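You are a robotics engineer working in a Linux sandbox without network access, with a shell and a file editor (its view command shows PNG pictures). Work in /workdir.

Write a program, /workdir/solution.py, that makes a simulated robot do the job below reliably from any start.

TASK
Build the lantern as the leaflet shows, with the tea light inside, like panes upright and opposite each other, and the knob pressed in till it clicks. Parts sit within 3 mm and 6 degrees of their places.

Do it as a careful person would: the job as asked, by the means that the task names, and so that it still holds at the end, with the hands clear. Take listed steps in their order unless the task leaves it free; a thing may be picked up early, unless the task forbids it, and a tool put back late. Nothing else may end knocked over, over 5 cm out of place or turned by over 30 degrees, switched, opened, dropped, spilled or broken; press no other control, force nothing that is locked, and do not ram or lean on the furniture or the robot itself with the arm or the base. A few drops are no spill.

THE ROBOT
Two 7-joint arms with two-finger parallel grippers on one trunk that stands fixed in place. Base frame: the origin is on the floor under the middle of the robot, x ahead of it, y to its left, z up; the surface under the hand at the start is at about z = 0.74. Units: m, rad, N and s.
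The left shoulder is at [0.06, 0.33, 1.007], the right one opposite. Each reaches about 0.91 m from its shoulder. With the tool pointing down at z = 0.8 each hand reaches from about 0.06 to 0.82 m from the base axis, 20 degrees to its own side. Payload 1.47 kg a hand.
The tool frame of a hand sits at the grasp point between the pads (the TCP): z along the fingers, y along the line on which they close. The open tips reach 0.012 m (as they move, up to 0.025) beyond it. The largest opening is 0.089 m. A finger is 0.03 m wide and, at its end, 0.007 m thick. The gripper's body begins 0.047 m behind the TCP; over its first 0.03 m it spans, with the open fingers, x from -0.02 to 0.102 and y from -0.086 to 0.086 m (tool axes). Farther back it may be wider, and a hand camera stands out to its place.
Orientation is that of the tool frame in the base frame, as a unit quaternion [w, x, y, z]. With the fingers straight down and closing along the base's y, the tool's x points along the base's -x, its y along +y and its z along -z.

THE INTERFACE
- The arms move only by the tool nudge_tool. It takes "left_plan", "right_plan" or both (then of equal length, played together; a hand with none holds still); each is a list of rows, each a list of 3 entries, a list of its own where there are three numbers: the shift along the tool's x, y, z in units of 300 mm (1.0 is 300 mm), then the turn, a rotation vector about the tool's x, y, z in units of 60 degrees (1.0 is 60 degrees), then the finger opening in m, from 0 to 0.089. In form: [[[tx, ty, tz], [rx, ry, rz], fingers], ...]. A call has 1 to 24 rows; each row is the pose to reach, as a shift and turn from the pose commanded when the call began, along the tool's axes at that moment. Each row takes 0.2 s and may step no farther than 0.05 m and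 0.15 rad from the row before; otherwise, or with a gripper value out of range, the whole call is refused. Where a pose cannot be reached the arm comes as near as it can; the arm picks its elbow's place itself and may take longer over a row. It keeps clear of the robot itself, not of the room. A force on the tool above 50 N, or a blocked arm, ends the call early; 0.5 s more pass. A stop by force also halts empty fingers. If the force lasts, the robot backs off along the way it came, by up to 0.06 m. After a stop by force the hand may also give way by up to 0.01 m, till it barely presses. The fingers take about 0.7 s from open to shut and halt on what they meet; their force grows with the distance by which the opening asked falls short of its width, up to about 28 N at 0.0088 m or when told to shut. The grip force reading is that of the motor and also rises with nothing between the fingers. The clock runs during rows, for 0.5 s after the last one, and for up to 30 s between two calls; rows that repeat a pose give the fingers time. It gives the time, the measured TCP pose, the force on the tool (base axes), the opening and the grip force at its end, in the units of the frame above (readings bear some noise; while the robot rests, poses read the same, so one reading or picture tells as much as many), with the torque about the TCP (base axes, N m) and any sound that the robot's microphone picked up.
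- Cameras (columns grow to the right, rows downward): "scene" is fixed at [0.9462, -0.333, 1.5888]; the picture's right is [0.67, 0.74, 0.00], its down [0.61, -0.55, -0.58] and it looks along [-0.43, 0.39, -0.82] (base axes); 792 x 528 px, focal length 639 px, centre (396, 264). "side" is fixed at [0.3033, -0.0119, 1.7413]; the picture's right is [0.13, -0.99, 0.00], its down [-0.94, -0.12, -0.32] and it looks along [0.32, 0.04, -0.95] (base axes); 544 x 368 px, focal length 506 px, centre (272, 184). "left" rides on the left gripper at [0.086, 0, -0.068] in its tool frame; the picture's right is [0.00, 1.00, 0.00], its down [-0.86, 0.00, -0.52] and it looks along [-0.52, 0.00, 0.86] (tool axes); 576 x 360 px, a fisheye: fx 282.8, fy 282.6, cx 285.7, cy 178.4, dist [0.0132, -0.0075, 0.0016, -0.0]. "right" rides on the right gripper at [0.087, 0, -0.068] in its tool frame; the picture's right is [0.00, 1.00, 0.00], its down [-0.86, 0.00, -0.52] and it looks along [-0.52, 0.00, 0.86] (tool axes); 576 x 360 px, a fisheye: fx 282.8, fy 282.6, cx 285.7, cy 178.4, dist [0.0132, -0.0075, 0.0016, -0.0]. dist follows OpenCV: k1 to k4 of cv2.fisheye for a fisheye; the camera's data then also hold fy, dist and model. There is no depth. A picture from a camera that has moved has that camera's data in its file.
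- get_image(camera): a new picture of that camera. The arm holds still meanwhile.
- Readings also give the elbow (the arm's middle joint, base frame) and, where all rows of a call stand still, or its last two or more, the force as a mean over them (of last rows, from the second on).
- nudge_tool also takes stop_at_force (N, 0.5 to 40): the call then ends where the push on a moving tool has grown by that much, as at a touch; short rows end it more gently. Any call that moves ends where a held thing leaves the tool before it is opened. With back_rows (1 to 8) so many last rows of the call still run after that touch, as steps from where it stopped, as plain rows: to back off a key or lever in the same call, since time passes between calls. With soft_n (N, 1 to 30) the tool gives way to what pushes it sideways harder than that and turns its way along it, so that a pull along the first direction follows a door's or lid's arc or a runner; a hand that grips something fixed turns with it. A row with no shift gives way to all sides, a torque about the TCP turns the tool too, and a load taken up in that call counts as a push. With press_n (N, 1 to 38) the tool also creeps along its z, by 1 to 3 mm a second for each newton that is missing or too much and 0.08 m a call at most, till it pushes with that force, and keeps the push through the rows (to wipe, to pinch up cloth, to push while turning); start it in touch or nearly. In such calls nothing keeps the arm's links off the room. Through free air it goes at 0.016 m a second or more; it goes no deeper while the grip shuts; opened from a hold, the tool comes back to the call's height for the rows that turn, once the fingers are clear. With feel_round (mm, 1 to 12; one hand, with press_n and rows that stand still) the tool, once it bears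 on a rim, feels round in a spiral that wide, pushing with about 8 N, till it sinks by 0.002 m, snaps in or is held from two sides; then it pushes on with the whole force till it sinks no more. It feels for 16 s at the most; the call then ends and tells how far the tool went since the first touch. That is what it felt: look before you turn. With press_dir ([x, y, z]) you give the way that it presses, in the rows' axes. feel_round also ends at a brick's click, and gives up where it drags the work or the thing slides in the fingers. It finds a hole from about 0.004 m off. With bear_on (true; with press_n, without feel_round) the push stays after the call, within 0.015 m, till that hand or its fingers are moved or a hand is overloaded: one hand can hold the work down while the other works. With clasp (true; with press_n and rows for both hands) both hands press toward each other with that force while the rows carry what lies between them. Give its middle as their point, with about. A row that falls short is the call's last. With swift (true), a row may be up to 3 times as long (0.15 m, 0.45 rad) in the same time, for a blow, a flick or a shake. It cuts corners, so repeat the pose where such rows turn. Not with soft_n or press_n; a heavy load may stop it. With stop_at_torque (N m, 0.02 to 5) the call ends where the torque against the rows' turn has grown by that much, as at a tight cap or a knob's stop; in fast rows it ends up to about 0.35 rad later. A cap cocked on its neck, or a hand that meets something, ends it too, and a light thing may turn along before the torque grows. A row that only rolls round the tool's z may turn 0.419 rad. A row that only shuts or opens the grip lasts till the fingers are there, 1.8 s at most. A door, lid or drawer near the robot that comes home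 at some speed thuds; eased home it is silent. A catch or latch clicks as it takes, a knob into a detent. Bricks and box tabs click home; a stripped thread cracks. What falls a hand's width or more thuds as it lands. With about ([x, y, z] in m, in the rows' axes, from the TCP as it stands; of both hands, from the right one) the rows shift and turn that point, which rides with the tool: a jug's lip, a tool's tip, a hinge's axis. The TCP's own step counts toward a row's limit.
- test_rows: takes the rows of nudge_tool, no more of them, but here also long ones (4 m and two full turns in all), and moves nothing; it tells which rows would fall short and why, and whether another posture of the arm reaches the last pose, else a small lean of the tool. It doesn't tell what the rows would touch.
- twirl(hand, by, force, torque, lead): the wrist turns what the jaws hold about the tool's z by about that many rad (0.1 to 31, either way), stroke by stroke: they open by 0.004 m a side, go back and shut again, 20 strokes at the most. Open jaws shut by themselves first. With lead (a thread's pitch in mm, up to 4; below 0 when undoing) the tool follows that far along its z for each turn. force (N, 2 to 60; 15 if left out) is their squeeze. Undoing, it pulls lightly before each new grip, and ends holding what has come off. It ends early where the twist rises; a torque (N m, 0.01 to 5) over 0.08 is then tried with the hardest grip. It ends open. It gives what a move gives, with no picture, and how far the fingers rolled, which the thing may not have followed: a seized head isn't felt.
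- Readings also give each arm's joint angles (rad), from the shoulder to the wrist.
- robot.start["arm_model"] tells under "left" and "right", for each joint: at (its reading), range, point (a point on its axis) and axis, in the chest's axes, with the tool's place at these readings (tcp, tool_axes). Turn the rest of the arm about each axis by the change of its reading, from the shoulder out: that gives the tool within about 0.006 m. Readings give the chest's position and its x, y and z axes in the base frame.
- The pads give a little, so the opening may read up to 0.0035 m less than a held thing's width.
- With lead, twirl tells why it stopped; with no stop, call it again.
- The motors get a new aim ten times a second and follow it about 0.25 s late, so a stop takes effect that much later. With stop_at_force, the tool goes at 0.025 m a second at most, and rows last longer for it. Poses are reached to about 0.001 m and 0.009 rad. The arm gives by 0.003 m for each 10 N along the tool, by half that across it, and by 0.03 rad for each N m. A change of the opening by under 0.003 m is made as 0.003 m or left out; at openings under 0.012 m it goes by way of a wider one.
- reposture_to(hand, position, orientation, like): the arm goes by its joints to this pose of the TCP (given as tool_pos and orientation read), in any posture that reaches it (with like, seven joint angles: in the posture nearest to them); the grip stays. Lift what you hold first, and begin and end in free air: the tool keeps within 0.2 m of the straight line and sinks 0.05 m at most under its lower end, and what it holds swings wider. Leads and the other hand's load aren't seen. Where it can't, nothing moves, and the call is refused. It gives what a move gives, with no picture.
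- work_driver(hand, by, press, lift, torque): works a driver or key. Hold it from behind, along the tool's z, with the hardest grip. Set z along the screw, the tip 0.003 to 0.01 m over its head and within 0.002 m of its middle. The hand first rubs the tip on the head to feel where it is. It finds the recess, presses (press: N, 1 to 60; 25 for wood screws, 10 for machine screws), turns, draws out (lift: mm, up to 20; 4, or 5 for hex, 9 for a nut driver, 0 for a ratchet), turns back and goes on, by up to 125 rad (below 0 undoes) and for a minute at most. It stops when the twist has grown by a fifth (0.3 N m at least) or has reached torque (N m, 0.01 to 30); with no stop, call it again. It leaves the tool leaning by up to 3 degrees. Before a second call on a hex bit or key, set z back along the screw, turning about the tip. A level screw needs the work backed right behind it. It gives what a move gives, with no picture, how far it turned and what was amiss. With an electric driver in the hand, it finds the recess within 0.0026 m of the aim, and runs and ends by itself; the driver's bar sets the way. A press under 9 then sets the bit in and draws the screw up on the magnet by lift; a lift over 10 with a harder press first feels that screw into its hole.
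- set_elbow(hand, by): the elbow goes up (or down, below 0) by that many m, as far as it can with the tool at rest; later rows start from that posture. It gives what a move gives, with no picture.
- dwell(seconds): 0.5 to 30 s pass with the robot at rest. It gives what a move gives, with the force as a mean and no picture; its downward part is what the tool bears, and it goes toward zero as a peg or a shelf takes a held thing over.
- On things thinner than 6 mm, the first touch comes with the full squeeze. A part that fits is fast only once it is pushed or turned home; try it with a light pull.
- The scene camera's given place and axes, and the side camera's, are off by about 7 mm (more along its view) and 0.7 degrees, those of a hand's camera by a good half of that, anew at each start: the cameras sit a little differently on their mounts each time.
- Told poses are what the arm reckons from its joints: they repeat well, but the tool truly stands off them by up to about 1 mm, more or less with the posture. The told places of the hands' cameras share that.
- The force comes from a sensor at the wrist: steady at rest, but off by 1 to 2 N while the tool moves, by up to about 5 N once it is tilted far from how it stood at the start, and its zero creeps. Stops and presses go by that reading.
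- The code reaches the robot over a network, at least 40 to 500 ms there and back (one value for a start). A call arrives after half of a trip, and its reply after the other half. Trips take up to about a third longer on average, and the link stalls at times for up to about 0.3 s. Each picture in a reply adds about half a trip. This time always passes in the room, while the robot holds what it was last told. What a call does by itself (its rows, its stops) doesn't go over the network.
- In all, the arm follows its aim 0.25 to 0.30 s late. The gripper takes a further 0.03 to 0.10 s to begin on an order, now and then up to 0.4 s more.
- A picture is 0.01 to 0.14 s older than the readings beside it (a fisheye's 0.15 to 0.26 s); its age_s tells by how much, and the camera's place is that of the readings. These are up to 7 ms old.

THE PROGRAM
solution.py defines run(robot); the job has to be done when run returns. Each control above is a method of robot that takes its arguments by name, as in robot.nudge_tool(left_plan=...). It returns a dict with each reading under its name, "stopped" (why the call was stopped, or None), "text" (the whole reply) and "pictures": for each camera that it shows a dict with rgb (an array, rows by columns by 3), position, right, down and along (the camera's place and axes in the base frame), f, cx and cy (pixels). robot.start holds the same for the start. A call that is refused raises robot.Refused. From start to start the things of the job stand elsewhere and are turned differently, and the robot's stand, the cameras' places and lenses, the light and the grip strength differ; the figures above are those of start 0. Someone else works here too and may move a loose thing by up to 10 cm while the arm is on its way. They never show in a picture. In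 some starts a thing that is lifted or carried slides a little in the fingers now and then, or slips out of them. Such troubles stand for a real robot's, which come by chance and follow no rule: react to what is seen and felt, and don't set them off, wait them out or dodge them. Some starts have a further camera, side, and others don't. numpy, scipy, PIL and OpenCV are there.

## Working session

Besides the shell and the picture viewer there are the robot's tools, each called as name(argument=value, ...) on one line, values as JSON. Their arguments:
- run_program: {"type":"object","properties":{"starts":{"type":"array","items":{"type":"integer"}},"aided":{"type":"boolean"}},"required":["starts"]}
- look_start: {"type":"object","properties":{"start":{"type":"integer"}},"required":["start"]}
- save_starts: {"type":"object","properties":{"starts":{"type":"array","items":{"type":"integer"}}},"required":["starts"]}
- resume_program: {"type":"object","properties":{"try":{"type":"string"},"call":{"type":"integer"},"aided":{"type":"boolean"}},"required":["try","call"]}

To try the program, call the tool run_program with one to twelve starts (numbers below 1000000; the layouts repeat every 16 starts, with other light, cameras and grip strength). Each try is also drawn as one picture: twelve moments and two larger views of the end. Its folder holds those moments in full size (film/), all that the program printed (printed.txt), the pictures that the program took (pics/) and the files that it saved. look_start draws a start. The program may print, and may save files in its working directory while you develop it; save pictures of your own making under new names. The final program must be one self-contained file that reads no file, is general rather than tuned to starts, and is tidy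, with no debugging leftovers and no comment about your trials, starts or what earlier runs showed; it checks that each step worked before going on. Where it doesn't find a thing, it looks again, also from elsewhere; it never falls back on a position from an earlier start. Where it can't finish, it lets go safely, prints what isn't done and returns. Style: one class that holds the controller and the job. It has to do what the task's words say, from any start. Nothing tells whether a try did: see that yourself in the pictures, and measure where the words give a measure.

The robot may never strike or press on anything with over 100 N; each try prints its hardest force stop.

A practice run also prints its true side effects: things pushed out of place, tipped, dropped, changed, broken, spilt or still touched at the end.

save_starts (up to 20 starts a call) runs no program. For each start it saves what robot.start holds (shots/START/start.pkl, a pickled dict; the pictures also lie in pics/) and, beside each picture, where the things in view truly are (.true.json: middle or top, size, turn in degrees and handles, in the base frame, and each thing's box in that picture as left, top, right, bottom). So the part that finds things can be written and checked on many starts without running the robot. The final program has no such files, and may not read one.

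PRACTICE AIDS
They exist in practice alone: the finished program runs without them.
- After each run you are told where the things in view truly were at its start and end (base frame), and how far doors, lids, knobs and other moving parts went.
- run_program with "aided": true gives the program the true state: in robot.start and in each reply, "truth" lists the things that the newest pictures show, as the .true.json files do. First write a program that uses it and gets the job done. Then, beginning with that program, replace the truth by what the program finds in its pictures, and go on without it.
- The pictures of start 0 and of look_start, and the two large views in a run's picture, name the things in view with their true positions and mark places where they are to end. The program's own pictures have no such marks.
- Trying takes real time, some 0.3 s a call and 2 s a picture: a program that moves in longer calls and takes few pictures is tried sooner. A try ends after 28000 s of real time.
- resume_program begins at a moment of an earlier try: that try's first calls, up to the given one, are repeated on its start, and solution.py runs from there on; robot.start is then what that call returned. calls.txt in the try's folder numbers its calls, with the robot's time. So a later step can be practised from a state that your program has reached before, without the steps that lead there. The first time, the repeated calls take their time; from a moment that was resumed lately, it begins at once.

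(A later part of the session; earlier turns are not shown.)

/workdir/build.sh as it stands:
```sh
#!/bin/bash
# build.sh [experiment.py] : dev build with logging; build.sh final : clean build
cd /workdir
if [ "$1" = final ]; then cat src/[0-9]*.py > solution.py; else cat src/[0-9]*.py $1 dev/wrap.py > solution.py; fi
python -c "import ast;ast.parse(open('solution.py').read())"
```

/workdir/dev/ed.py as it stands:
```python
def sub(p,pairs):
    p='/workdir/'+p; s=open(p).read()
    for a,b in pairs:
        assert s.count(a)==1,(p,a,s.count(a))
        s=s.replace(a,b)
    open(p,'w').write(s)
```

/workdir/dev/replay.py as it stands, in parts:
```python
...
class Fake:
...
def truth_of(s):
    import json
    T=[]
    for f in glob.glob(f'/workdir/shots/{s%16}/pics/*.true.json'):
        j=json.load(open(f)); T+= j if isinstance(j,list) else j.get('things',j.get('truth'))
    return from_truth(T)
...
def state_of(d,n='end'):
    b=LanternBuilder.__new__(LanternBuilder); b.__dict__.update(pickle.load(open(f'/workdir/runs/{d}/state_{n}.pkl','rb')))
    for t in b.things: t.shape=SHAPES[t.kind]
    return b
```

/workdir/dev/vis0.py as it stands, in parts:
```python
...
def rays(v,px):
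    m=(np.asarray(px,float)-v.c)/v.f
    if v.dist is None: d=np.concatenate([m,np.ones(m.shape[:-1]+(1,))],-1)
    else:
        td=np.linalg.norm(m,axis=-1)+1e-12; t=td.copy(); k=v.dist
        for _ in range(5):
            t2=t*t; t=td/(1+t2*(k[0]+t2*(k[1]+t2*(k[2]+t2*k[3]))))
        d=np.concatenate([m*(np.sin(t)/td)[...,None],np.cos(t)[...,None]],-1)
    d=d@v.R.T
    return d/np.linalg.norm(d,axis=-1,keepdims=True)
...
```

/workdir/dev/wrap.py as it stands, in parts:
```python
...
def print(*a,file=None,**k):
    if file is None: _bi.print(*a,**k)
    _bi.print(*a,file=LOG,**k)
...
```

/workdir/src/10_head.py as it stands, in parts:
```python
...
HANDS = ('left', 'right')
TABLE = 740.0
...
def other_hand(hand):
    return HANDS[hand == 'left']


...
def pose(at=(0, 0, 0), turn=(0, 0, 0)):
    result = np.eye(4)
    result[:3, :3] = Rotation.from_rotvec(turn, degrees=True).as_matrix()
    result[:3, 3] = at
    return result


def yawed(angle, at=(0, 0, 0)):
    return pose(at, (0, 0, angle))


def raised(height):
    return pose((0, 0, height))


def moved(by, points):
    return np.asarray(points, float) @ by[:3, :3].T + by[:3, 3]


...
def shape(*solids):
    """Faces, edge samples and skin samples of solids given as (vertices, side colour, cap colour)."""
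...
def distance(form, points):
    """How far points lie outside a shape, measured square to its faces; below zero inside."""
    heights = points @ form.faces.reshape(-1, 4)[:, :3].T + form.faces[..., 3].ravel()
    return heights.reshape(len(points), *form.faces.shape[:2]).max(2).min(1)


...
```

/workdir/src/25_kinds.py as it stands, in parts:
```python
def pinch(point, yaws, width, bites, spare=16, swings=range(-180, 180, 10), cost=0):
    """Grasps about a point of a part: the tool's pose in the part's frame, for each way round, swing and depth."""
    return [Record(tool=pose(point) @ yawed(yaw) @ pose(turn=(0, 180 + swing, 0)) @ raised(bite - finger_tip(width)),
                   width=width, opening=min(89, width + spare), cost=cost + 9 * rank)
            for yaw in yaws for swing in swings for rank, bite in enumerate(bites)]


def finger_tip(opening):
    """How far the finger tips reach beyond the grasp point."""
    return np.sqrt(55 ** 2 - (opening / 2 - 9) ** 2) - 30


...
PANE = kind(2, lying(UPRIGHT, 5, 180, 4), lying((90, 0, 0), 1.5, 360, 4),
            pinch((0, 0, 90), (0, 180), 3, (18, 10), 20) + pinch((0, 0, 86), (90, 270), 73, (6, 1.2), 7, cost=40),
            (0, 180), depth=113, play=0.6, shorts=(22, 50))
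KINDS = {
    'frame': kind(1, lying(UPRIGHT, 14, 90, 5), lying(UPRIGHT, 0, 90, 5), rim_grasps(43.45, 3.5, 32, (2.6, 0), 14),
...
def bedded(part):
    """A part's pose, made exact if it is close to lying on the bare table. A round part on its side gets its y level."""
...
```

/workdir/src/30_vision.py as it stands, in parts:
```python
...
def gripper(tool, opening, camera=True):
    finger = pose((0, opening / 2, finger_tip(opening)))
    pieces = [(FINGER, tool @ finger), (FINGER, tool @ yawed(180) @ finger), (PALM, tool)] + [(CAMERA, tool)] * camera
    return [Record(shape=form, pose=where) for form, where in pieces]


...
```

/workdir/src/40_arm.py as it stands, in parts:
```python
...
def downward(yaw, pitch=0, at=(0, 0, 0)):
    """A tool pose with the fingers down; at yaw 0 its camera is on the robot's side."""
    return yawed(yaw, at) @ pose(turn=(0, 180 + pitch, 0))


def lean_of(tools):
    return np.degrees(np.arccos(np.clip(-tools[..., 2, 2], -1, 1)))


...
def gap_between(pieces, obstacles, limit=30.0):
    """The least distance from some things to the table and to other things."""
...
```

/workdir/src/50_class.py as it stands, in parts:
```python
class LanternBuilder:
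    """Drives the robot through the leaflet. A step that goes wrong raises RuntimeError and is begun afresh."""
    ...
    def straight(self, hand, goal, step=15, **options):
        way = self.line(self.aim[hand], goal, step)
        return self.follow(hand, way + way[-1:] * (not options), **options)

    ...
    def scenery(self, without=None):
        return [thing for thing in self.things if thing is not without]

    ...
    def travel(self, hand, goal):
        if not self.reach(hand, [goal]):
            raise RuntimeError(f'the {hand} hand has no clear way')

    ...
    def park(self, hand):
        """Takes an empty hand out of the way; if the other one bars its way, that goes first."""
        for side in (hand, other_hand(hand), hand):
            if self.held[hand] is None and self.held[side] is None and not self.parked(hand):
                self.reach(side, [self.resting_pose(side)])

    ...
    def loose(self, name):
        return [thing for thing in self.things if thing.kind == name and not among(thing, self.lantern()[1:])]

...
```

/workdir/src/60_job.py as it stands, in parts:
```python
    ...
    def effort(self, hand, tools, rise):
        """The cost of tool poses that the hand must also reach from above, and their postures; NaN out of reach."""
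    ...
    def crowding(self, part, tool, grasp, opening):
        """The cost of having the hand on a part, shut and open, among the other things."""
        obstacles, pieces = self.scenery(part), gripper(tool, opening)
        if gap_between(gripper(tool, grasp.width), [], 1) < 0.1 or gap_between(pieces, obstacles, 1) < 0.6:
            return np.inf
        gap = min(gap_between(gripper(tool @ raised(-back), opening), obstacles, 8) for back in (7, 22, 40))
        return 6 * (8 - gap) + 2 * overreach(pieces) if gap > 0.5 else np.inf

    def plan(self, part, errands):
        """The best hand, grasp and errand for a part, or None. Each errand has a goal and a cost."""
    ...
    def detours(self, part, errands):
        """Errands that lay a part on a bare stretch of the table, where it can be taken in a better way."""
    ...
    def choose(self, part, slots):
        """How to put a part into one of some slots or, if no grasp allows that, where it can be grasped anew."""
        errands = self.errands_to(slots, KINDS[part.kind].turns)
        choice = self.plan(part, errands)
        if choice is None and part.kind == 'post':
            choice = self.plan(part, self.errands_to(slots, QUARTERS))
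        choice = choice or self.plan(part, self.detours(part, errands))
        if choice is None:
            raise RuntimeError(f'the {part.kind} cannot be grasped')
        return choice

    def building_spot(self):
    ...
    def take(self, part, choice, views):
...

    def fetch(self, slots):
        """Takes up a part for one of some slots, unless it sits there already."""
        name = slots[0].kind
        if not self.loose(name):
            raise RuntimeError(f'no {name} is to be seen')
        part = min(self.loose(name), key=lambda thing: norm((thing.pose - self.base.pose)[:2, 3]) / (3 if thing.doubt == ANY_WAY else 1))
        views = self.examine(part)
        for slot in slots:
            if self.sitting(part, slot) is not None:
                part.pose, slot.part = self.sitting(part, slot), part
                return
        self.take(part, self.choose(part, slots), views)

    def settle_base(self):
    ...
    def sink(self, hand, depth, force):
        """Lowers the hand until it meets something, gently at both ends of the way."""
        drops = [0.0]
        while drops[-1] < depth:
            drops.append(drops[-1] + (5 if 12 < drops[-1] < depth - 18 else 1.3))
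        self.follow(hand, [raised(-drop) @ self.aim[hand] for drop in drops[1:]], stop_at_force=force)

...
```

```bash
cd /workdir && tail -n 5 src/60_job.py; cat dev/wrap.py dev/t8.py dev/cover.py dev/replay.py dev/lg.sh dev/exp_knob.py; ls dev runs
```

```text
        print(f"Not done: {', '.join(undone)}." if undone else 'The lantern is built.')


def run(robot):
    LanternBuilder(robot).build()

# ---------------- dev wrapper
import pickle as _pk, time as _tm, builtins as _bi, traceback as _tb
LOG=open('log.txt','w',buffering=1)
np.set_printoptions(precision=2,suppress=True,linewidth=220)
_T=[]
_NM={'base':'lantern base','post':'grooved post','tea light':'battery tea light','red pane':'red star pane','green pane':'green tree pane','frame':'top frame','roof':'lantern roof','knob':'brass knob'}
def _err(t):
    mid=moved(t.pose,t.shape.middle); c=[x for x in _T if x['name']==_NM.get(t.kind,t.kind)]
    if not c: return ''
    x=min(c,key=lambda x:norm(np.array(x['centre'])*1000-mid)); yaw=np.degrees(np.arctan2(t.pose[1,0],t.pose[0,0])); per=360 if t.kind=='post' else 90
    return f" ERR {mid-np.array(x['centre'])*1000} yaw {(yaw-x['yaw']+per/2)%per-per/2:.1f} tilt {np.degrees(np.arccos(min(1,t.pose[2,2]))):.1f}/{x.get('tilt')}"
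class _Rec:
    def __init__(s,r): s._r=r; s.start=r.start; s.Refused=r.Refused; s.n=0; s.f=open('calls.pkl','wb'); s.t=r.start['t']; s._dump(('start',{},r.start))
    def _dump(s,x): _pk.dump(x,s.f); s.f.flush()
    def __getattr__(s,name):
        fn=getattr(s._r,name)
        def call(**kw):
            s.n+=1
            try: r=fn(**kw)
            except s.Refused as e:
                s._dump((name,kw,str(e))); print(f'#{s.n} {name} REFUSED {e}',file=LOG); raise
            s._dump((name,kw,r)); s.t=r.get('t',s.t)
            if name=='get_image' and r.get('truth'): _T[:]=r['truth']
            h=kw.get('hand') or kw.get('camera') or ('left' if 'left_plan' in kw else 'right')
            if name=='get_image': print(f'#{s.n} pic {h}',file=LOG)
            else:
                ex=[l for l in r['text'].split('\n') if not l.startswith(('left_','right_','t:','chest','stopped','left joints allow','right joints allow'))]
                print(f"#{s.n} t={s.t} {name} {h} n={len(kw.get(h+'_plan',[]))} {({k:v for k,v in kw.items() if k not in('left_plan','right_plan','hand','position','orientation','like')})} p={np.array(r[h+'_tool_pos'])*1000} w={r[h+'_width']*1000:.1f} F={r[h+'_wrist_force']} {str(r['stopped'])[:90] if r['stopped'] else ''} {ex if ex else ''}",file=LOG)
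            return r
        return call
_fit=fit
_FITS=open('fits.pkl','wb'); _REC=[]
def fit(group,scenery,views,spread,*a,**k):
    before=[t.pose.copy() for t in group]; vp=[v.pose.copy() for v in views]
    p=group[0].pose.copy(); q=_fit(group,scenery,views,spread,*a,**k); d=group[0].pose
    _pk.dump(dict(kinds=[t.kind for t in group],before=before,after=[t.pose.copy() for t in group],views=[(v.n,p) for v,p in zip(views,vp)],scenery=[(t.kind,t.pose.copy()) for t in scenery if not any(t is g for g in group)],spread=spread,a=a,k=k,q=q,n=_REC[0].n),_FITS); _FITS.flush()
    if spread[0]>2e-3: print(f"      fit {group[0].kind}{'+' if len(group)>1 else ''} v={len(views)} q={q:.2f} at {d[:3,3]} moved {(d-p)[:3,3]} turned {turn_of(d@inv(p))}"+_err(group[0]),file=LOG)
    return q
def print(*a,file=None,**k):
    if file is None: _bi.print(*a,**k)
    _bi.print(*a,file=LOG,**k)
def _trace(name):
    f=getattr(LanternBuilder,name,None)
    if f is None: return
    def g(self,*a,**k):
        t=_tm.process_time(); print(f"> {name} {[getattr(x,'kind',x) for x in [y[0] if isinstance(y,list) and y and name=='fetch' else getattr(y,'slot',y) for y in a] if isinstance(x,str) or hasattr(x,'kind')]}",file=LOG)
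        r=f(self,*a,**k)
        print(f"< {name} {_tm.process_time()-t:.1f}s {r if isinstance(r,(float,bool,np.floating)) else (r.hand,round(r.cost),r.grasp.width,getattr(r.errand,'turn',0),getattr(r.errand,'short',0),round(float(lean_of(r.grasp.start@r.grasp.tool))),round(float(lean_of(r.errand.goal@r.grasp.tool)))) if name=='plan' and r else [(t.kind,t.pose[:3,3].round().tolist()) for t in self.things] if name=='take_stock' else ''}",file=LOG); return r
    setattr(LanternBuilder,name,g)
for _n in 'take put plan survey calibrate take_stock press_knob examine settle_base fetch set_down check detours find_lantern'.split(): _trace(_n)
_look=LanternBuilder.look
def _lk(self,hand):
    v=_look(self,hand); v.n=_REC[0].n; return v
LanternBuilder.look=_lk
_run=run
def run(robot):
    t=_tm.time(); r=_Rec(robot); _REC.append(r); _run(r); print('real',round(_tm.time()-t),'cpu',round(_tm.process_time()))
def _snap(name):
    f=getattr(LanternBuilder,name,None)
    if f is None: return
    def g(self,*a,**k):
        n=_REC[0].n; _pk.dump({k_:v for k_,v in vars(self).items() if k_!='robot'},open(f'state_{n}.pkl','wb')); print(f'= state {n}',file=LOG)
        return f(self,*a,**k)
    setattr(LanternBuilder,name,g)
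for _n in ('fetch','press_knob'): _snap(_n)
def _resumed(robot,run_,n):
    b=LanternBuilder.__new__(LanternBuilder); b.__dict__.update(_pk.load(open(f'/workdir/runs/{run_}/state_{n}.pkl','rb'))); b.robot=robot; robot.n=n; _B.append(b)
    for t in b.things: t.shape=SHAPES[t.kind]; t.doubt=ANY_WAY if t.doubt==ANY_WAY else t.doubt
    return b
_init=LanternBuilder.__init__; _B=[]
def _ini(self,robot): _init(self,robot); _B.append(self)
LanternBuilder.__init__=_ini
_run2=run
def run(robot):
    try: _run2(robot)
    except Exception as e:
        print('CRASH',repr(e),[f'{f.name}:{f.lineno}' for f in _tb.extract_tb(e.__traceback__) if f.name not in('g','run')])
    finally:
        if _B: _pk.dump({k_:v for k_,v in vars(_B[-1]).items() if k_!='robot'},open('state_end.pkl','wb'))
from cover import *
for run in ('021_start54','021_start57','021_start58'):
    b=state_of(run); part=b.loose('knob')[0]; part.pose=bedded(part); print(run,chain(b,part))
from replay import *
def chain(b,part):
    out=[]
    for _ in range(4):
        slots=b.open_slots()
        try: c=b.choose(part,slots)
        except RuntimeError: return out+['NONE']
        e=c.errand; out.append(f"{c.hand[0]}{c.cost:.0f}/w{c.grasp.width:.0f}/{lean_of(c.grasp.start@c.grasp.tool):.0f}>{lean_of(e.goal@c.grasp.tool):.0f}"+('T' if e.slot is None else ''))
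        part.pose=e.goal if e.slot is None else raised(-e.short)@e.goal
        if e.slot is not None and b.sitting(part,e.slot) is not None: return out
        part.pose=bedded(part)
    return out+['LOOP']
def staged(s,name,k):
    st=pickle.load(open(f'/workdir/shots/{s}/start.pkl','rb')); b=LanternBuilder(Fake(st)); b.things=truth_of(s)
    for t in b.things: t.doubt=(1,)*6
    b.base=[t for t in b.things if t.kind=='base'][0]; spot=b.building_spot()
    if spot is not None: b.base.pose=spot
    idx=[i for i,sl in enumerate(b.slots) if sl.kind==name]; idx=idx[k%len(idx)]
    for sl in b.slots[:idx]:
        part=b.loose(sl.kind)[0] if b.loose(sl.kind) else b.new_thing(sl.kind,None,None)
        if not among(part,b.things): b.things.append(part)
        sl.part=part; part.pose=b.base.pose@sl.pose
    return b,b.loose(name)[0]
if __name__=='__main__':
    R=np.random.default_rng(int(sys.argv[1])); N=int(sys.argv[2])
    for name in sys.argv[3:]:
        bad=0
        for i in range(N):
            s=int(R.integers(16)); b,part=staged(s,name,int(R.integers(4))); A=table_attitudes(name); o=part.pose[:2,3]
            while True:
                turn,h=A[R.integers(len(A))]; xy=o+(b.base.pose[:2,3]-o)*R.random()+R.normal(size=2)*60
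                part.pose=pose((*(xy-moved(turn,part.shape.middle)[:2]),h))@yawed(R.random()*360)@turn
                if 400<xy[0]<780 and min(gap_between([part],[t],5) if False else distance(t.shape,moved(inv(t.pose)@part.pose,part.shape.skin)).min() for t in b.scenery(part))>0.5: break
            near=min((distance(t.shape,moved(inv(t.pose)@part.pose,part.shape.skin)).min(),t.kind) for t in b.scenery(part))
            t0=time.time(); tilt=np.degrees(np.arccos(np.clip(part.pose[2,2],-1,1))); r=chain(b,part); bad+=r[-1] in('NONE','LOOP')
            print(name,s,xy.round(),f'tilt {tilt:.0f} gap {near[0]:.0f} {near[1]}:',' '.join(r),f'{time.time()-t0:.0f}s',flush=True)
        print('==',name,'bad',bad,'of',N)
from t_common import *
def calls(d):
    out=[]
    with open(d+'/calls.pkl','rb') as f:
        while True:
            try: out.append(pickle.load(f))
            except EOFError: return out
class Fake:
    Refused=ValueError
    def __init__(s,start): s.start=start
    def get_image(s,camera): return s.pic
def views_of(d,mount=None,only=None):
    C=calls(d); fk=Fake(C[0][2]); b=LanternBuilder(fk); V={}
    if mount: b.mount=mount
    for n,(name,kw,r) in enumerate(C):
        if isinstance(r,str): continue
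        if name=='get_image':
            if only is not None and n not in only: continue
            fk.pic=r; v=b.look(kw['camera']); v.rgb=r['pictures'][kw['camera']]['rgb']; v.n=n; v.truth=r.get('truth'); v.tool=b.tool(kw['camera']); V[n]=v
        elif 'left_tool_pos' in r: b.reading=r
    return b,V
def truth_of(s):
    import json
    T=[]
    for f in glob.glob(f'/workdir/shots/{s%16}/pics/*.true.json'):
        j=json.load(open(f)); T+= j if isinstance(j,list) else j.get('things',j.get('truth'))
    return from_truth(T)
def calibrated(d,only=None):
    C=calls(d); N=[n for n,c in enumerate(C) if c[0]=='get_image'][:20]
    fx=d+'/mount.pkl'
    if not os.path.exists(fx):
        b,V=views_of(d,only=N[10:]); T=from_truth([t for v in V.values() for t in v.truth or []]) or truth_of(int(d.split('start')[-1])); base=[t for t in T if t.kind=='base'][0]; m={}
        for h in HANDS:
            m[h]=np.eye(4); fit([base],[],[v for v in V.values() if v.hand==h],(8,8,0.3,0.1,0.1,4),(14,9,5,3,2,2),mount=m[h])
        pickle.dump(m,open(fx,'wb'))
    return views_of(d,pickle.load(open(fx,'rb')),only)
def fits_of(d):
    out=[]
    with open(d+'/fits.pkl','rb') as f:
        while True:
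            try: out.append(pickle.load(f))
            except EOFError: return out
def scene_of(d,F,V=None):
    V=V or views_of(d,only=[n for n,_ in F['views']])[1]; vs=[]
    for n,p in F['views']: v=Record(**vars(V[n])); v.pose=p; vs.append(v)
    mk=lambda k,p:Record(kind=k,shape=SHAPES[k],pose=p)
    return [mk(k,p) for k,p in zip(F['kinds'],F['before'])],[mk(k,p) for k,p in F['scenery']],vs
def fitpic(v,group,scenery,sc=4,r=300,cls=False):
    im=cv2.resize(classpic(v) if cls else (255*(v.rgb[:,:,::-1]/255.)**0.7).astype(np.uint8),None,fx=sc,fy=sc,interpolation=cv2.INTER_CUBIC)
    for t in group:
        P,N,Cc=expected_edges(v,t,group+scenery)
        if len(P)<2: continue
        px=project(v,P); off,lk,_=trace_edges(v,px,N,Cc,4)
        for u,n,o,l in zip(px,N,off,lk):
            f=lambda x:tuple(np.round((x+0.5)*sc-0.5).astype(int).tolist())
            if l>0.3: cv2.line(im,f(u),f(u+o*n),(0,255,255),1)
            cv2.circle(im,f(u),2,(255,255,0) if l>0.3 else (255,0,255),-1)
    c=project(v,moved(group[0].pose,group[0].shape.middle))*sc
    return cv2.getRectSubPix(im,(2*r,2*r),tuple(map(float,c)))
def state_of(d,n='end'):
    b=LanternBuilder.__new__(LanternBuilder); b.__dict__.update(pickle.load(open(f'/workdir/runs/{d}/state_{n}.pkl','rb')))
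    for t in b.things: t.shape=SHAPES[t.kind]
    return b
#!/bin/bash
# lg.sh run from-pattern [n]: condensed log
awk -v pat="$2" '$0~pat{f=1} f' /workdir/runs/$1/log.txt | grep -v "^< \(add\|take\|put\|examine\)\|^> \(plan\|examine\)" | sed -e 's/nudge_tool //; s/ {} / /; s/stopped in row \([0-9]*\).*by as much as.*/STOP\1/; s/  */ /g; s/\[ /[/g; s/ \]/]/g' | cut -c1-${4:-170} | head -${3:-80}

def run(robot):
    b=_resumed(robot,'017_start37',362)
    b.add('knob'); hand=next(h for h in HANDS if b.held[h]); slot,turn=b.errand; part=b.held[hand]; spec=KINDS['knob']
    b.travel(hand, raised(spec.depth + 14) @ b.seat(slot)[0] @ yawed(turn) @ inv(part.grip))
    b.watch(hand)
    def see():
        views = b.sight(hand)
        for bearer in b.seat(slot)[1]:
            fit([bearer], b.things, views, (0.5, 0.5, 0.1, 0.3, 0.3, 1), (3, 2), axes=bearer.pose)
        fit([part], b.things, views, (2, 0.4, 5, 0.4, 1.5, 0.4), (10, 5, 2, 2), axes=b.tool(hand))
        part.grip = inv(b.tool(hand)) @ part.pose
        print('rel',(inv(b.slots[-2].part.pose)@part.pose)[:3,3])
    see()
    for off in ((4,0,0),(0,4,0),(1,0,0),(0,1,0),(-1,0,0),(0,-1,0),(0,0,0)):
        goal = b.seat(slot)[0] @ yawed(turn)
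        b.line_up(hand, pose(off) @ raised(spec.depth + 3) @ goal)
        b.sink(hand,9,3); top=b.aim[hand]
        for f in (3,7,11) if any(off) else (3,7,11,15,19):
            b.follow(hand,[b.aim[hand]]*5,press_n=f,press_dir=(-b.aim[hand][2,:3]).tolist())
        b.follow(hand,[b.aim[hand]]*5,press_n=2,press_dir=(-b.aim[hand][2,:3]).tolist())
        see()
        if not any(off): break
        b.straight(hand, raised(5) @ b.aim[hand], 8)
        see()
    b.release(hand)
    b.sight(hand)
dev:
bench.py
cal0.py
cal1.py
collect1.py
colours.pkl
cover.py
ed.py
exp_knob.py
exp_survey.py
fix0_left.npy
head0.py
kin0.py
kin1.py
lg.sh
lib0.py
m1.py
meas0.py
mont.py
pics.py
pm.py
pm2.py
replay.py
summ.py
t1.py
t2.py
t3.py
t4.py
t5.py
t6.py
t7.py
t8.py
t_common.py
vis0.py
wrap.py

runs:
002_start0
003_start0
004_start0
005_start1
006_start16
006_start17
006_start18
006_start19
006_start20
006_start21
006_start22
006_start23
007_start2
008_start3
009_start3
010_start3
011_start10
011_start3
012_start10
012_start3
013_start36
013_start37
013_start38
013_start39
013_start40
013_start41
013_start43
013_start44
013_start45
013_start46
013_start47
013_start48
014_start37
014_start48
015_start37
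015_start48
016_start37
016_start48
017_start37
017_start48
018_start37
019_start37
020_start37
021_start54
021_start57
021_start58
021_start63
```

View /workdir/start0/pics/000_scene.png

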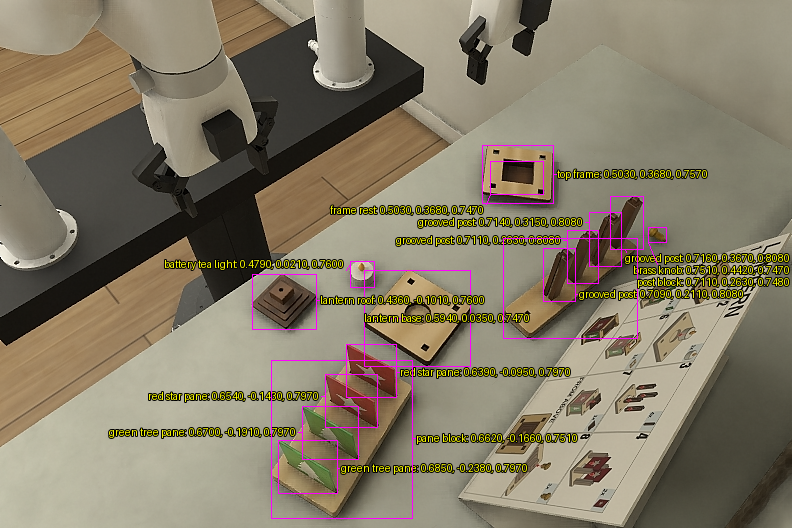

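```bash
cd /workdir && cat dev/t_common.py dev/t7.py dev/pics.py dev/ed.py; ./build.sh; cd dev; cat > t9.py <<'EOF'
from cover import *
for s in range(16):
    T=truth_of(s); k=[t for t in T if t.kind=='knob'][0]
    near=sorted((distance(t.shape,moved(inv(t.pose)@k.pose,k.shape.skin)).min().round(1),t.kind) for t in T if t is not k)[:2]
    print(s,k.pose[:3,3].round(),k.pose[:3,2].round(2),near)
b=state_of('021_start54'); k=b.loose('knob')[0]; blk=b.loose('post block')[0]
print((inv(blk.pose)@bedded(k)).round(2))
EOF
python t9.py
```

```text
import sys,pickle,glob,time,os
import numpy as np, cv2
np.set_printoptions(precision=2,suppress=True,linewidth=220)
def loadsrc(g,upto='99'):
    exec(compile(''.join(open(f).read() for f in sorted(glob.glob('/workdir/src/[0-9]*.py')) if os.path.basename(f)[:2]<=upto),'core','exec'),g)
loadsrc(globals(),os.environ.get('UPTO','99'))
NAMES={'lantern base':'base','grooved post':'post','battery tea light':'tea light','red star pane':'red pane','green tree pane':'green pane','top frame':'frame','lantern roof':'roof','brass knob':'knob','frame rest':'frame rest','post block':'post block','pane block':'pane block'}
def from_truth(T):
    out=[]
    for t in T:
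        k=NAMES.get(t['name'])
        if not k: continue
        f=SHAPES[k]; c=np.array(t['centre'])*1000
        P=yawed(t['yaw'],c)
        if k=='knob': P=P@pose(turn=(0,t['tilt'],0))
        P=P@pose(-f.middle)
        if any(o.kind==k and norm(o.pose[:3,3]-P[:3,3])<8 for o in out): continue
        out.append(Record(kind=k,shape=f,pose=P,t=t))
    return out
def rawview(f,h=None):
    r=pickle.load(open(f,'rb')); h,pic=list(r['pictures'].items())[0]
    told=np.eye(4); told[:3,:3]=Rotation.from_matrix(np.column_stack([pic['right'],pic['down'],pic['along']])).as_matrix(); told[:3,3]=np.array(pic['position'])*1000
    fx=os.path.dirname(f)+f'/fix_{h}.npy'; x=np.load(fx) if os.path.exists(fx) else np.zeros(6)
    return Record(told=told,pose=told@pose(x[:3]*1000,np.degrees(x[3:])),focal=np.array([pic['f'],pic['fy']]),centre=np.array([pic['cx'],pic['cy']]),lens=np.r_[np.array(pic['dist'])[::-1],1],rgb=pic['rgb'],r=r,hand=h)
def overlay(v,things,sc=3,crop=None,rgb=None):
    im=(255*((v.rgb if rgb is None else rgb)[:,:,::-1]/255.)**0.7).astype(np.uint8); im=cv2.resize(im,None,fx=sc,fy=sc,interpolation=cv2.INTER_CUBIC)
    for t in things:
        P=moved(t.pose,t.shape.edges[:,:3]); d=P-v.pose[:3,3]; dep,_=cast(things,v.pose[:3,3],unit(d))
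        for u in project(v,P[dep>norm(d,axis=1)-0.5]):
            if abs(u).max()<2000: cv2.circle(im,tuple(np.round((u+0.5)*sc-0.5).astype(int).tolist()),1,(255,255,0),-1)
    if crop is not None:
        c=(project(v,np.array(crop[0],float))*sc).astype(int); r=crop[1]
        im=cv2.getRectSubPix(im,(2*r,2*r),tuple(map(float,c)))
    return im
def mont(ims,cols,out='/workdir/view/a.png'):
    H=max(i.shape[0] for i in ims);W=max(i.shape[1] for i in ims); rows=(len(ims)+cols-1)//cols
    o=np.zeros((rows*H,cols*W,3),np.uint8)
    for k,i in enumerate(ims): o[(k//cols)*H:(k//cols)*H+i.shape[0],(k%cols)*W:(k%cols)*W+i.shape[1]]=i
    cv2.imwrite(out,o)
def fullview(f,nofix=False):
    v=rawview(f); st=v.r['state']; h=v.hand
    if nofix: v.pose=v.told.copy()
    q=st[h+'_orientation']; tool=pose(np.array(st[h+'_tool_pos'])*1000); tool[:3,:3]=Rotation.from_quat(q,scalar_first=True).as_matrix()
    v.tool=tool; v.rig=gripper(tool,st[h+'_width']*1000,False); read_colours(v,v.rgb); return v
PAL=np.array([(80,200,255),(20,60,140),(0,0,255),(0,200,0),(255,255,255),(0,255,255),(90,90,90),(120,0,120)],float)
def classpic(v):
    B=v.belief.copy(); B[...,PLAIN]-=B[...,WHITE]; im=np.clip(B@PAL,0,255).astype(np.uint8); im[v.hidden]=im[v.hidden]//2+np.array([100,30,0],np.uint8); return im
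def alltruth(d):
    T0=pickle.load(open(d+'truth.pkl','rb'))
    for f in glob.glob(d+'s[lr]*.pkl')+glob.glob(d+'c[lr]*.pkl'): T0+=pickle.load(open(f,'rb')).get('truth',[])
    return from_truth(T0)
from replay import *
for s in map(int,sys.argv[1:]):
    st=pickle.load(open(f'shots/{s}/start.pkl','rb')); b=LanternBuilder(Fake(st))
    b.things=truth_of(s)
    for t in b.things:
        t.doubt=None
        if t.kind=='knob': pass
    P=[t for t in b.things if t.kind=='post']
    b.base=[t for t in b.things if t.kind=='base'][0]
    spot=b.building_spot(); out=f'{s}: base {b.base.pose[:2,3].round()} -> {None if spot is None else spot[:2,3].round()} '
    if spot is not None:
        c=b.plan(b.base,[Record(goal=spot@yawed(t),cost=t and 40) for t in QUARTERS]); out+=f'({c.hand[0]}{c.cost:.0f}) ' if c else 'NONE '; b.base.pose=spot
    t0=time.time()
    for sl in b.slots:
        name=sl.kind
        if not b.loose(name): out+=f' {name}:unseen'; part=b.new_thing(name,None,None); c=None
        else:
            part=min(b.loose(name),key=lambda thing:min(b.stretch(h,thing.pose[:3,3]) for h in HANDS)); c=1
        goals=b.errands_to(b.open_slots(),KINDS[name].turns)
        if c:
            c=b.plan(part,goals)
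            out+=f' {name[:2]}:'+(f'{c.hand[0]}{c.cost:.0f}/{lean_of(c.grasp.start@c.grasp.tool):.0f}/{c.grasp.width:.0f}' if c else 'NONE')
        x=(c.errand if c else goals[0]).slot; x.part=part; part.pose=b.base.pose@x.pose
    print(out,f'{time.time()-t0:.0f}s',flush=True)
from replay import *
# pics.py run cols scale n[:x0,y0,x1,y1] ...
C=calls('runs/'+sys.argv[1]); ims=[]
for a in sys.argv[4:]:
    n,_,c=a.partition(':'); i=list(C[int(n)][2]['pictures'].values())[0]['rgb'][:,:,::-1]
    if c: x0,y0,x1,y1=map(int,c.split(',')); i=i[y0:y1,x0:x1]
    i=cv2.resize((255*(i/255.)**0.7).astype(np.uint8),None,fx=float(sys.argv[3]),fy=float(sys.argv[3]),interpolation=cv2.INTER_CUBIC); cv2.putText(i,n,(4,14),0,0.5,(255,255,0),1); ims.append(i)
mont(ims,int(sys.argv[2]))
def sub(p,pairs):
    p='/workdir/'+p; s=open(p).read()
    for a,b in pairs:
        assert s.count(a)==1,(p,a,s.count(a))
        s=s.replace(a,b)
    open(p,'w').write(s)
0 [747. 434. 745.] [0.41 0.89 0.19] [(np.float64(38.6), 'post block'), (np.float64(53.5), 'post')]
1 [600. 245. 745.] [ 0.59 -0.78  0.19] [(np.float64(34.2), 'post'), (np.float64(56.0), 'post')]
2 [554. 213. 745.] [-0.93 -0.32  0.19] [(np.float64(32.0), 'frame'), (np.float64(36.4), 'frame rest')]
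3 [538. 280. 745.] [-0.92  0.34  0.19] [(np.float64(65.3), 'frame'), (np.float64(69.7), 'frame rest')]
4 [751. 248. 745.] [-0.48  0.86  0.19] [(np.float64(57.6), 'tea light'), (np.float64(121.6), 'post')]
5 [663.  71. 745.] [-0.6  -0.77  0.19] [(np.float64(36.5), 'roof'), (np.float64(59.6), 'base')]
6 [706.  31. 745.] [0.84 0.51 0.19] [(np.float64(-6.0), 'post block'), (np.float64(12.0), 'post')]
7 [584. 336. 745.] [-0.96  0.19  0.19] [(np.float64(71.5), 'frame'), (np.float64(97.2), 'post')]
8 [704. 116. 745.] [-0.97 -0.14  0.19] [(np.float64(23.4), 'post block'), (np.float64(61.1), 'post')]
9 [773.  32. 745.] [-0.98 -0.    0.19] [(np.float64(107.3), 'post'), (np.float64(122.4), 'tea light')]
10 [569. 165. 745.] [-0.43  0.88  0.19] [(np.float64(50.3), 'frame'), (np.float64(70.3), 'tea light')]
11 [683.  -6. 745.] [-0.2   0.96  0.19] [(np.float64(54.2), 'pane block'), (np.float64(73.8), 'red pane')]
12 [536.  85. 745.] [ 0.97 -0.14  0.19] [(np.float64(74.4), 'frame'), (np.float64(84.5), 'post')]
13 [586. 356. 745.] [-0.96 -0.2   0.19] [(np.float64(65.0), 'frame'), (np.float64(72.8), 'post')]
14 [720. 269. 745.] [0.15 0.97 0.19] [(np.float64(73.0), 'post'), (np.float64(73.2), 'post')]
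15 [644. 339. 745.] [-0.55  0.81  0.19] [(np.float64(31.4), 'frame'), (np.float64(35.8), 'frame rest')]
[[ -0.2    0.16  -0.97 -24.85]
 [ -0.07  -0.99  -0.15 -33.52]
 [ -0.98   0.03   0.2    5.88]
 [  0.     0.     0.     1.  ]]
```

```bash
cd /workdir/dev && cat > t9.py <<'EOF'
from cover import *
b=state_of('021_start54'); k=b.loose('knob')[0]; k.pose=bedded(k)
print(k.pose.round(2))
rest=pose((0, 0, 5.4), (0, 79, 0))
for aside in (-16,-14,-13,-12,-11,-10,-8,8,10,11,12,13,14,16):
  for yaw in (90,270):
    tool=k.pose@inv(rest) @ yawed(yaw, (9, aside, 0.8 + finger_tip(30))) @ pose(turn=(0, 180, 0))
    print(aside,yaw,[round(float(x),1) for x in (gap_between(gripper(tool,30),[],5),gap_between(gripper(tool,44),b.scenery(k),5),gap_between(gripper(tool,44),[k],5),b.crowding(k,tool,Record(width=30),44))],[b.effort(h,tool[None],45)[0].round() for h in HANDS])
EOF
python t9.py
```

```text
[[  0.06   0.95   0.31 711.25]
 [ -0.18   0.32  -0.93  43.82]
 [ -0.98  -0.     0.19 745.4 ]
 [  0.     0.     0.     1.  ]]
-16 90 [0.8, -5.2, 2.0, inf] [array([2.]), array([nan])]
-16 270 [0.8, -3.2, 2.0, inf] [array([2.]), array([nan])]
-14 90 [0.8, -3.3, 2.0, inf] [array([3.]), array([nan])]
-14 270 [0.8, -3.3, 2.0, inf] [array([3.]), array([nan])]
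-13 90 [0.8, -3.3, 2.0, inf] [array([3.]), array([nan])]
-13 270 [0.8, -3.3, 2.0, inf] [array([3.]), array([nan])]
-12 90 [0.8, -3.3, 2.0, inf] [array([3.]), array([nan])]
-12 270 [0.8, -3.3, 2.0, inf] [array([3.]), array([nan])]
-11 90 [0.8, -3.3, 2.0, inf] [array([4.]), array([nan])]
-11 270 [0.8, -3.3, 2.0, inf] [array([4.]), array([nan])]
-10 90 [0.8, -3.3, 2.0, inf] [array([4.]), array([nan])]
-10 270 [0.8, -3.3, 2.0, inf] [array([4.]), array([nan])]
-8 90 [0.8, -3.3, 2.0, inf] [array([4.]), array([nan])]
-8 270 [0.8, -3.3, 2.0, inf] [array([4.]), array([nan])]
8 90 [0.8, -2.9, 2.0, inf] [array([nan]), array([nan])]
8 270 [0.8, -2.9, 2.0, inf] [array([nan]), array([nan])]
10 90 [0.8, -2.1, 2.0, inf] [array([nan]), array([nan])]
10 270 [0.8, -2.1, 2.0, inf] [array([nan]), array([nan])]
11 90 [0.8, -1.8, 2.0, inf] [array([nan]), array([nan])]
11 270 [0.8, -1.8, 2.0, inf] [array([nan]), array([nan])]
12 90 [0.8, -0.8, 2.0, inf] [array([nan]), array([nan])]
12 270 [0.8, -0.8, 2.0, inf] [array([nan]), array([nan])]
13 90 [0.8, 0.2, 2.0, inf] [array([nan]), array([nan])]
13 270 [0.8, 0.2, 2.0, inf] [array([nan]), array([nan])]
14 90 [0.8, 1.2, 2.0, 40.5] [array([nan]), array([nan])]
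14 270 [0.8, 1.2, 2.0, 112.8] [array([nan]), array([nan])]
16 90 [0.8, 2.0, 2.0, 31.3] [array([nan]), array([nan])]
16 270 [0.8, 2.0, 2.0, 107.3] [array([nan]), array([nan])]
```

```bash
cd /workdir/dev && python - <<'EOF'
from ed import sub
sub('src/25_kinds.py',[
("""            pinch((0, 0, 90), (0, 180), 3, (18, 10), 20) + pinch((0, 0, 86), (90, 270), 73, (6, 1.2), 7, cost=40),
            (0, 180), depth=113, play=0.6, shorts=(22, 50))""",
"""            pinch((0, 0, 90), (0, 180), 3, (18, 10), 20)
            + [grasp for height in (92, 52, 14) for grasp in pinch((0, 0, height), (90, 270), 73, (6, 1.2), 7, cost=40)],
            (0, 180), depth=113, play=0.6, shorts=(22, 46, 72))"""),
])
sub('src/60_job.py',[
("""        choice = choice or self.plan(part, self.detours(part, errands))
        if choice is None:
            raise RuntimeError(f'the {part.kind} cannot be grasped')
        return choice
""","""        return choice or self.plan(part, self.detours(part, errands))

    def plan_shove(self, part):
        \"\"\"The hand, the pose of its shut fingers beside a part and the stroke that push it towards more room; or None.\"\"\"
        points, others, options = moved(part.pose, part.shape.skin), self.scenery(part), []

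        def room(shift):
            return min(25, *[distance(thing.shape, moved(inv(thing.pose), points + shift)).min() for thing in others])

        for facing, slant in itertools.product(range(0, 360, 10), (0, -20, 20, -40, 40)):
            stroke, local = yawed(facing + slant)[:3, 0] * 45, moved(yawed(-facing), points)
            if min(room(stroke * share) for share in (0.3, 0.6, 1)) > min(1, room(0)):
                cost = 0.3 * abs(slant) - 3 * room(stroke) + self.dice.uniform(0, 10)
                for aside, turn, pitch in itertools.product((0, -9, 9), (90, 270), (0, -12, 12, -24, 24)):
                    tip = (local[:, 0].min() - 10, local[:, 1].mean() + aside, local[:, 2].min() + 2 + 15 * abs(np.radians(pitch)))
                    options.append((cost + abs(aside), yawed(facing) @ downward(turn, pitch, tip) @ raised(-finger_tip(0)), stroke))
        if options:
            tools = np.array([[tool, pose(stroke) @ tool] for _, tool, stroke in options])
            costs = np.array([self.effort(hand, tools, 45)[0].max(1) for hand in HANDS]) + [option[0] for option in options]
            for side, k in sorted(np.argwhere(np.isfinite(costs)), key=lambda index: costs[tuple(index)]):
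                _, tool, stroke = options[k]
                if all(gap_between(gripper(pose(shift) @ tool, 0), others, 2) > 1.2 for shift in (0 * stroke, stroke / 2, stroke, -30 * tool[:3, 2])):
                    return HANDS[side], tool, stroke
        return None
"""),
("""        self.take(part, self.choose(part, slots), views)
""","""        choice = self.choose(part, slots)
        if choice is None:
            self.shove(part)
            raise RuntimeError(f'the {name} could not be grasped as it lay')
        self.take(part, choice, views)
"""),
("""    def fetch(self, slots):""","""    def shove(self, part):
        \"\"\"Pushes a part away from what it lies against, if there is a way to. It then has to be found again.\"\"\"
        choice = self.plan_shove(part)
        if choice is not None:
            hand, tool, stroke = choice
            self.park(other_hand(hand))
            self.jaws[hand] = 0.0
            self.travel(hand, tool @ raised(-35))
            self.straight(hand, tool, 3, stop_at_force=5)
            self.sink(hand, 4, 3)
            self.straight(hand, raised(0.8) @ self.aim[hand])
            self.straight(hand, pose(stroke) @ self.aim[hand], 3, stop_at_force=6)
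            self.straight(hand, pose(-0.1 * stroke) @ self.aim[hand] @ raised(-40), 5)
            self.things = self.scenery(part)

    def fetch(self, slots):"""),
])
sub('dev/cover.py',[("""        try: c=b.choose(part,slots)
        except RuntimeError: return out+['NONE']
""","""        c=b.choose(part,slots)
        if c is None:
            c=b.plan_shove(part)
            if c is None: return out+['NONE']
            out.append(f'shove:{c[0][0]}{lean_of(c[1]):.0f}{c[2][:2].round()}'); part.pose=pose(c[2]*0.9)@part.pose; continue
"""),("for _ in range(4):","for _ in range(5):"),("b=LanternBuilder(Fake(st)); b.things=truth_of(s)","b=LanternBuilder(Fake(st)); b.things=truth_of(s)")])
sub('dev/wrap.py',[("'take put plan survey","'shove take put plan survey")])
EOF
time python t8.py; (python cover.py 0 16 "red pane" > /tmp/c1.txt 2>&1 &) ; python cover.py 1 16 knob; sleep 60; cat /tmp/c1.txt
```

```text
021_start54 ['shove:l12[ 29. -34.]', 'l134/w18/21>100']
021_start57 ['l171/w18/21>100']
021_start58 ['l53/w18/1>80']
knob 7 [501. 338.] tilt 79 gap 294 base: l53/w18/1>80 2s
knob 15 [598. 257.] tilt 79 gap 28 frame rest: l55/w18/1>80 2s
knob 13 [507. 145.] tilt 79 gap 16 base: shove:r24[34. 29.] l56/w18/19>60 34s
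knob 5 [619.  64.] tilt 79 gap 27 base: shove:l12[ -8. -44.] shove:r24[15. 42.] shove:l12[ -8. -44.] shove:r12[ -8. -44.] shove:r24[39. 22.] LOOP 185s
knob 7 [442. -25.] tilt 79 gap 42 base: r56/w18/9>70 2s
knob 15 [477. 230.] tilt 79 gap 43 base: l101/w18/11>90 2s
knob 7 [588. 240.] tilt 79 gap 161 frame: l53/w18/1>80 2s
knob 12 [504.  11.] tilt 79 gap 5 base: shove:r24[-34.  29.] shove:r24[-39.  22.] shove:r12[44. -8.] shove:r12[-44.   8.] shove:r12[-45.   0.] LOOP 195s
knob 13 [516. 385.] tilt 79 gap 188 frame: l54/w18/1>80 2s
knob 3 [525. 207.] tilt 79 gap 125 frame rest: l53/w18/1>80 2s
knob 6 [751.  10.] tilt 79 gap 21 post block: r99/w18/19>60 2s
knob 9 [673. -23.] tilt 79 gap 50 base: l56/w18/19>60 2s
knob 13 [594. 155.] tilt 79 gap 60 base: l55/w18/1>80 2s
knob 10 [548. 141.] tilt 79 gap 158 base: l54/w18/1>80 3s
knob 6 [551. -73.] tilt 79 gap 2 base: shove:r24[-23. -39.] r69/w18/19>60 38s
knob 5 [662.  57.] tilt 79 gap 72 base: l54/w18/1>80 2s
== knob bad 2 of 16
Still running in the background as job /tmp/bash_jobs.1000/ac116fd6d26f (pid 5428).
real	0m43.264s
user	0m43.100s
sys	0m0.104s
```

```bash
cd /workdir/dev && cat /tmp/c1.txt; python - <<'EOF'
from ed import sub
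sub('src/60_job.py',[
("""        def room(shift):
            return min(25, *[distance(thing.shape, moved(inv(thing.pose), points + shift)).min() for thing in others])

""","""        crowd = np.vstack([moved(thing.pose, thing.shape.skin[:200]) for thing in others])

        def gap(shift):
            return min(distance(thing.shape, moved(inv(thing.pose), points + shift)).min() for thing in others)

"""),
("""        points, others, options = moved(part.pose, part.shape.skin), self.scenery(part), []

""","""        points, others, options = moved(part.pose, part.shape.skin), self.scenery(part), []
"""),
("""            if min(room(stroke * share) for share in (0.3, 0.6, 1)) > min(1, room(0)):
                cost = 0.3 * abs(slant) - 3 * room(stroke) + self.dice.uniform(0, 10)
""","""            if min(gap(stroke * share) for share in (0.3, 0.6, 1)) > min(1, gap(0)):
                room = norm((crowd - points.mean(0) - stroke)[:, :2], axis=1) - 0.4 * (crowd[:, 2] - TABLE)
                cost = 0.3 * abs(slant) - 3 * min(70, room.min()) + self.dice.uniform(0, 10)
"""),
])
EOF
python t8.py; python cover.py 1 8 knob
```

```text
red pane 13 [ 497. -275.] tilt 90 gap 105 pane block: r128/w73/0>90 1s
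red pane 13 [ 554. -231.] tilt 90 gap 3 roof: r160/w73/0>90 1s
red pane 15 [615.  80.] tilt 90 gap 9 base: l131/w73/0>90 1s
red pane 14 [ 669. -331.] tilt 90 gap 2 green pane: shove:r24[ 23. -39.] shove:r24[ -0. -45.] r172/w73/0>90 41s
red pane 3 [682.  41.] tilt 90 gap 40 pane block: l129/w73/0>90 1s
red pane 5 [ 494. -156.] tilt 90 gap 1 base: l182/w73/0>0T l129/w73/0>90 12s
red pane 8 [650.  87.] tilt 90 gap 21 base: l200/w73/0>0T l131/w73/0>90 21s
red pane 0 [515. -76.] tilt 90 gap 14 roof: r202/w73/0>0T r133/w73/0>90 15s
red pane 1 [556.  78.] tilt 90 gap 2 green pane: shove:r12[ 8. 44.] shove:l24[ 34. -29.] shove:l12[ 0. 45.] l186/w73/0>0T l128/w73/0>90 104s
red pane 5 [542. -83.] tilt 90 gap 27 base: l129/w73/0>90 1s
red pane 11 [ 449. -100.] tilt 90 gap 10 roof: l128/w73/0>90 1s
red pane 8 [ 680. -106.] tilt 90 gap 35 base: r188/w73/0>0T l131/w73/0>90 15s
red pane 12 [596.  52.] tilt 90 gap 46 pane block: l182/w73/0>0T l131/w73/0>90 23s
red pane 11 [560.  14.] tilt 90 gap 4 pane block: l174/w73/0>90 1s
red pane 7 [ 554. -191.] tilt 90 gap 2 base: shove:r12[45.  0.] l203/w73/0>0T l129/w73/0>90 43s
red pane 4 [401. 275.] tilt 90 gap 37 base: l132/w73/0>90 1s
== red pane bad 0 of 16
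021_start54 ['shove:l12[15. 42.]', 'l95/w18/1>80']
021_start57 ['l171/w18/21>100']
021_start58 ['l53/w18/1>80']
knob 7 [501. 338.] tilt 79 gap 294 base: l53/w18/1>80 2s
knob 15 [598. 257.] tilt 79 gap 28 frame rest: l55/w18/1>80 2s
knob 13 [507. 145.] tilt 79 gap 16 base: shove:l24[-15.  42.] r70/w18/11>90 35s
knob 5 [619.  64.] tilt 79 gap 27 base: shove:l24[ 42. -15.] l54/w18/1>80 39s
knob 7 [442. -25.] tilt 79 gap 42 base: r56/w18/9>70 2s
knob 15 [477. 230.] tilt 79 gap 43 base: l101/w18/11>90 2s
knob 7 [588. 240.] tilt 79 gap 161 frame: l53/w18/1>80 2s
knob 12 [504.  11.] tilt 79 gap 5 base: shove:r24[34. 29.] shove:l24[ 0. 45.] r55/w18/1>80 86s
== knob bad 0 of 8
```

```bash
cd /workdir && grep -n "= state" runs/021_start54/log.txt | tail -12; dev/lg.sh 021_start54 "> fetch ..knob" 12 200; cd dev; (python cover.py 2 10 "tea light" roof > /tmp/c1.txt 2>&1 &) ; timeout 550 python cover.py 3 10 frame "green pane"; cat /tmp/c1.txt
```

```text
493:= state 215
543:= state 237
593:= state 259
649:= state 281
699:= state 308
760:= state 325
820:= state 341
880:= state 357
940:= state 373
1000:= state 389
1060:= state 405
1120:= state 421
> fetch ['knob']
#309 t=773.4 right n=16 p=[369.7 -539.9 1059.1] w=88.7 F=[-0.5, 0.3, -0.4] 
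#310 t=777.4 left n=13 p=[686.3 36. 849.7] w=88.7 F=[0.1, -0.3, 0.5] 
#311 pic left
#312 t=782.5 left n=16 p=[711.3 55.2 851.] w=88.7 F=[0.0, 0.0, 0.6] 
#313 pic left
 fit knob v=2 q=0.69 at [710.93 43.74 746.91] moved [-0.23 -0.47 1.16] turned [2.55 0.58 -2.15] ERR [-0.3 -0.71 1.26] yaw -40.2 tilt 81.4/79
< plan 1.0s 
> detours ['knob']
< plan 1.6s ('right', 54, 18, 345, 0, 1, 80)
< plan 1.6s ('right', 54, 18, 345, 0, 1, 80)
< plan 1.5s ('right', 54, 18, 345, 0, 1, 80)
frame 12 [546. 291.] tilt 0 gap 125 knob: l1/w32/0>0 0s
frame 4 [599. 271.] tilt 0 gap 14 base: l1/w32/0>0 0s
frame 4 [553. 330.] tilt 0 gap 2 frame rest: l1/w32/0>0 0s
frame 13 [428. 216.] tilt 0 gap 47 base: r1/w32/0>0 0s
frame 8 [443. 142.] tilt 0 gap 13 frame rest: r0/w32/0>0 0s
frame 10 [486. 259.] tilt 0 gap 37 knob: l1/w32/0>0 0s
frame 13 [496. 216.] tilt 0 gap 28 base: r1/w32/0>0 0s
frame 10 [500. 319.] tilt 0 gap 58 knob: l1/w32/0>0 0s
frame 2 [435.  91.] tilt 0 gap 51 post: r1/w32/0>0 0s
frame 5 [509. 248.] tilt 0 gap 83 base: l1/w32/0>0 0s
== frame bad 0 of 10
green pane 14 [ 620. -227.] tilt 90 gap 31 green pane: r189/w73/0>0T l135/w73/0>90 20s
green pane 12 [500.  35.] tilt 90 gap 9 pane block: l181/w73/0>0T l131/w73/0>90 19s
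green pane 9 [ 691. -165.] tilt 90 gap 42 post: r132/w73/0>90 1s
green pane 13 [ 638. -123.] tilt 90 gap 3 roof: shove:r0[34. 29.] r147/w73/0>90 27s
green pane 6 [ 732. -344.] tilt 90 gap 38 pane block: shove:r12[15. 42.] shove:r24[ 0. 45.] shove:r24[ 8. 44.] shove:r24[ 8. 44.] shove:r24[15. 42.] LOOP 123s
green pane 11 [ 768. -197.] tilt 90 gap 60 pane block: shove:r24[ 23. -39.] shove:r24[-8. 44.] shove:r24[ 8. 44.] shove:r24[-8. 44.] shove:r24[-22.  39.] LOOP 89s
green pane 3 [ 546. -171.] tilt 90 gap 4 pane block: r143/w73/0>90 1s
green pane 7 [ 536. -309.] tilt 90 gap 22 pane block: r128/w73/0>90 1s
green pane 6 [641. -65.] tilt 90 gap 1 pane block: r182/w73/0>0T l130/w73/0>90 16s
green pane 9 [ 708. -250.] tilt 90 gap 61 base: r132/w73/0>90 1s
== green pane bad 2 of 10
tea light 13 [476. -77.] tilt 90 gap 5 base: r910/w38/0>0T r900/w38/0>0T r900/w38/0>0T r900/w38/0>0T r900/w38/0>0T LOOP 70s
tea light 4 [561. 202.] tilt 90 gap 28 base: l63/w38/33>60T r2/w38/0>0 15s
tea light 2 [583.  95.] tilt 133 gap 28 base: l916/w38/13>30T l64/w38/30>60T r1/w38/0>0 36s
tea light 9 [674.  22.] tilt 90 gap 45 frame: l113/w38/30>60T r0/w38/0>0 16s
tea light 14 [610. -79.] tilt 133 gap 12 base: l919/w38/2>45T l72/w38/33>60T l1/w38/0>0 29s
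tea light 8 [468. -85.] tilt 133 gap 54 base: l916/w38/28>15T r900/w38/0>0T r900/w38/0>0T r900/w38/0>0T r900/w38/0>0T LOOP 76s
tea light 2 [541. 146.] tilt 90 gap 7 knob: l909/w38/0>0T l64/w38/30>60T r1/w38/0>0 31s
```

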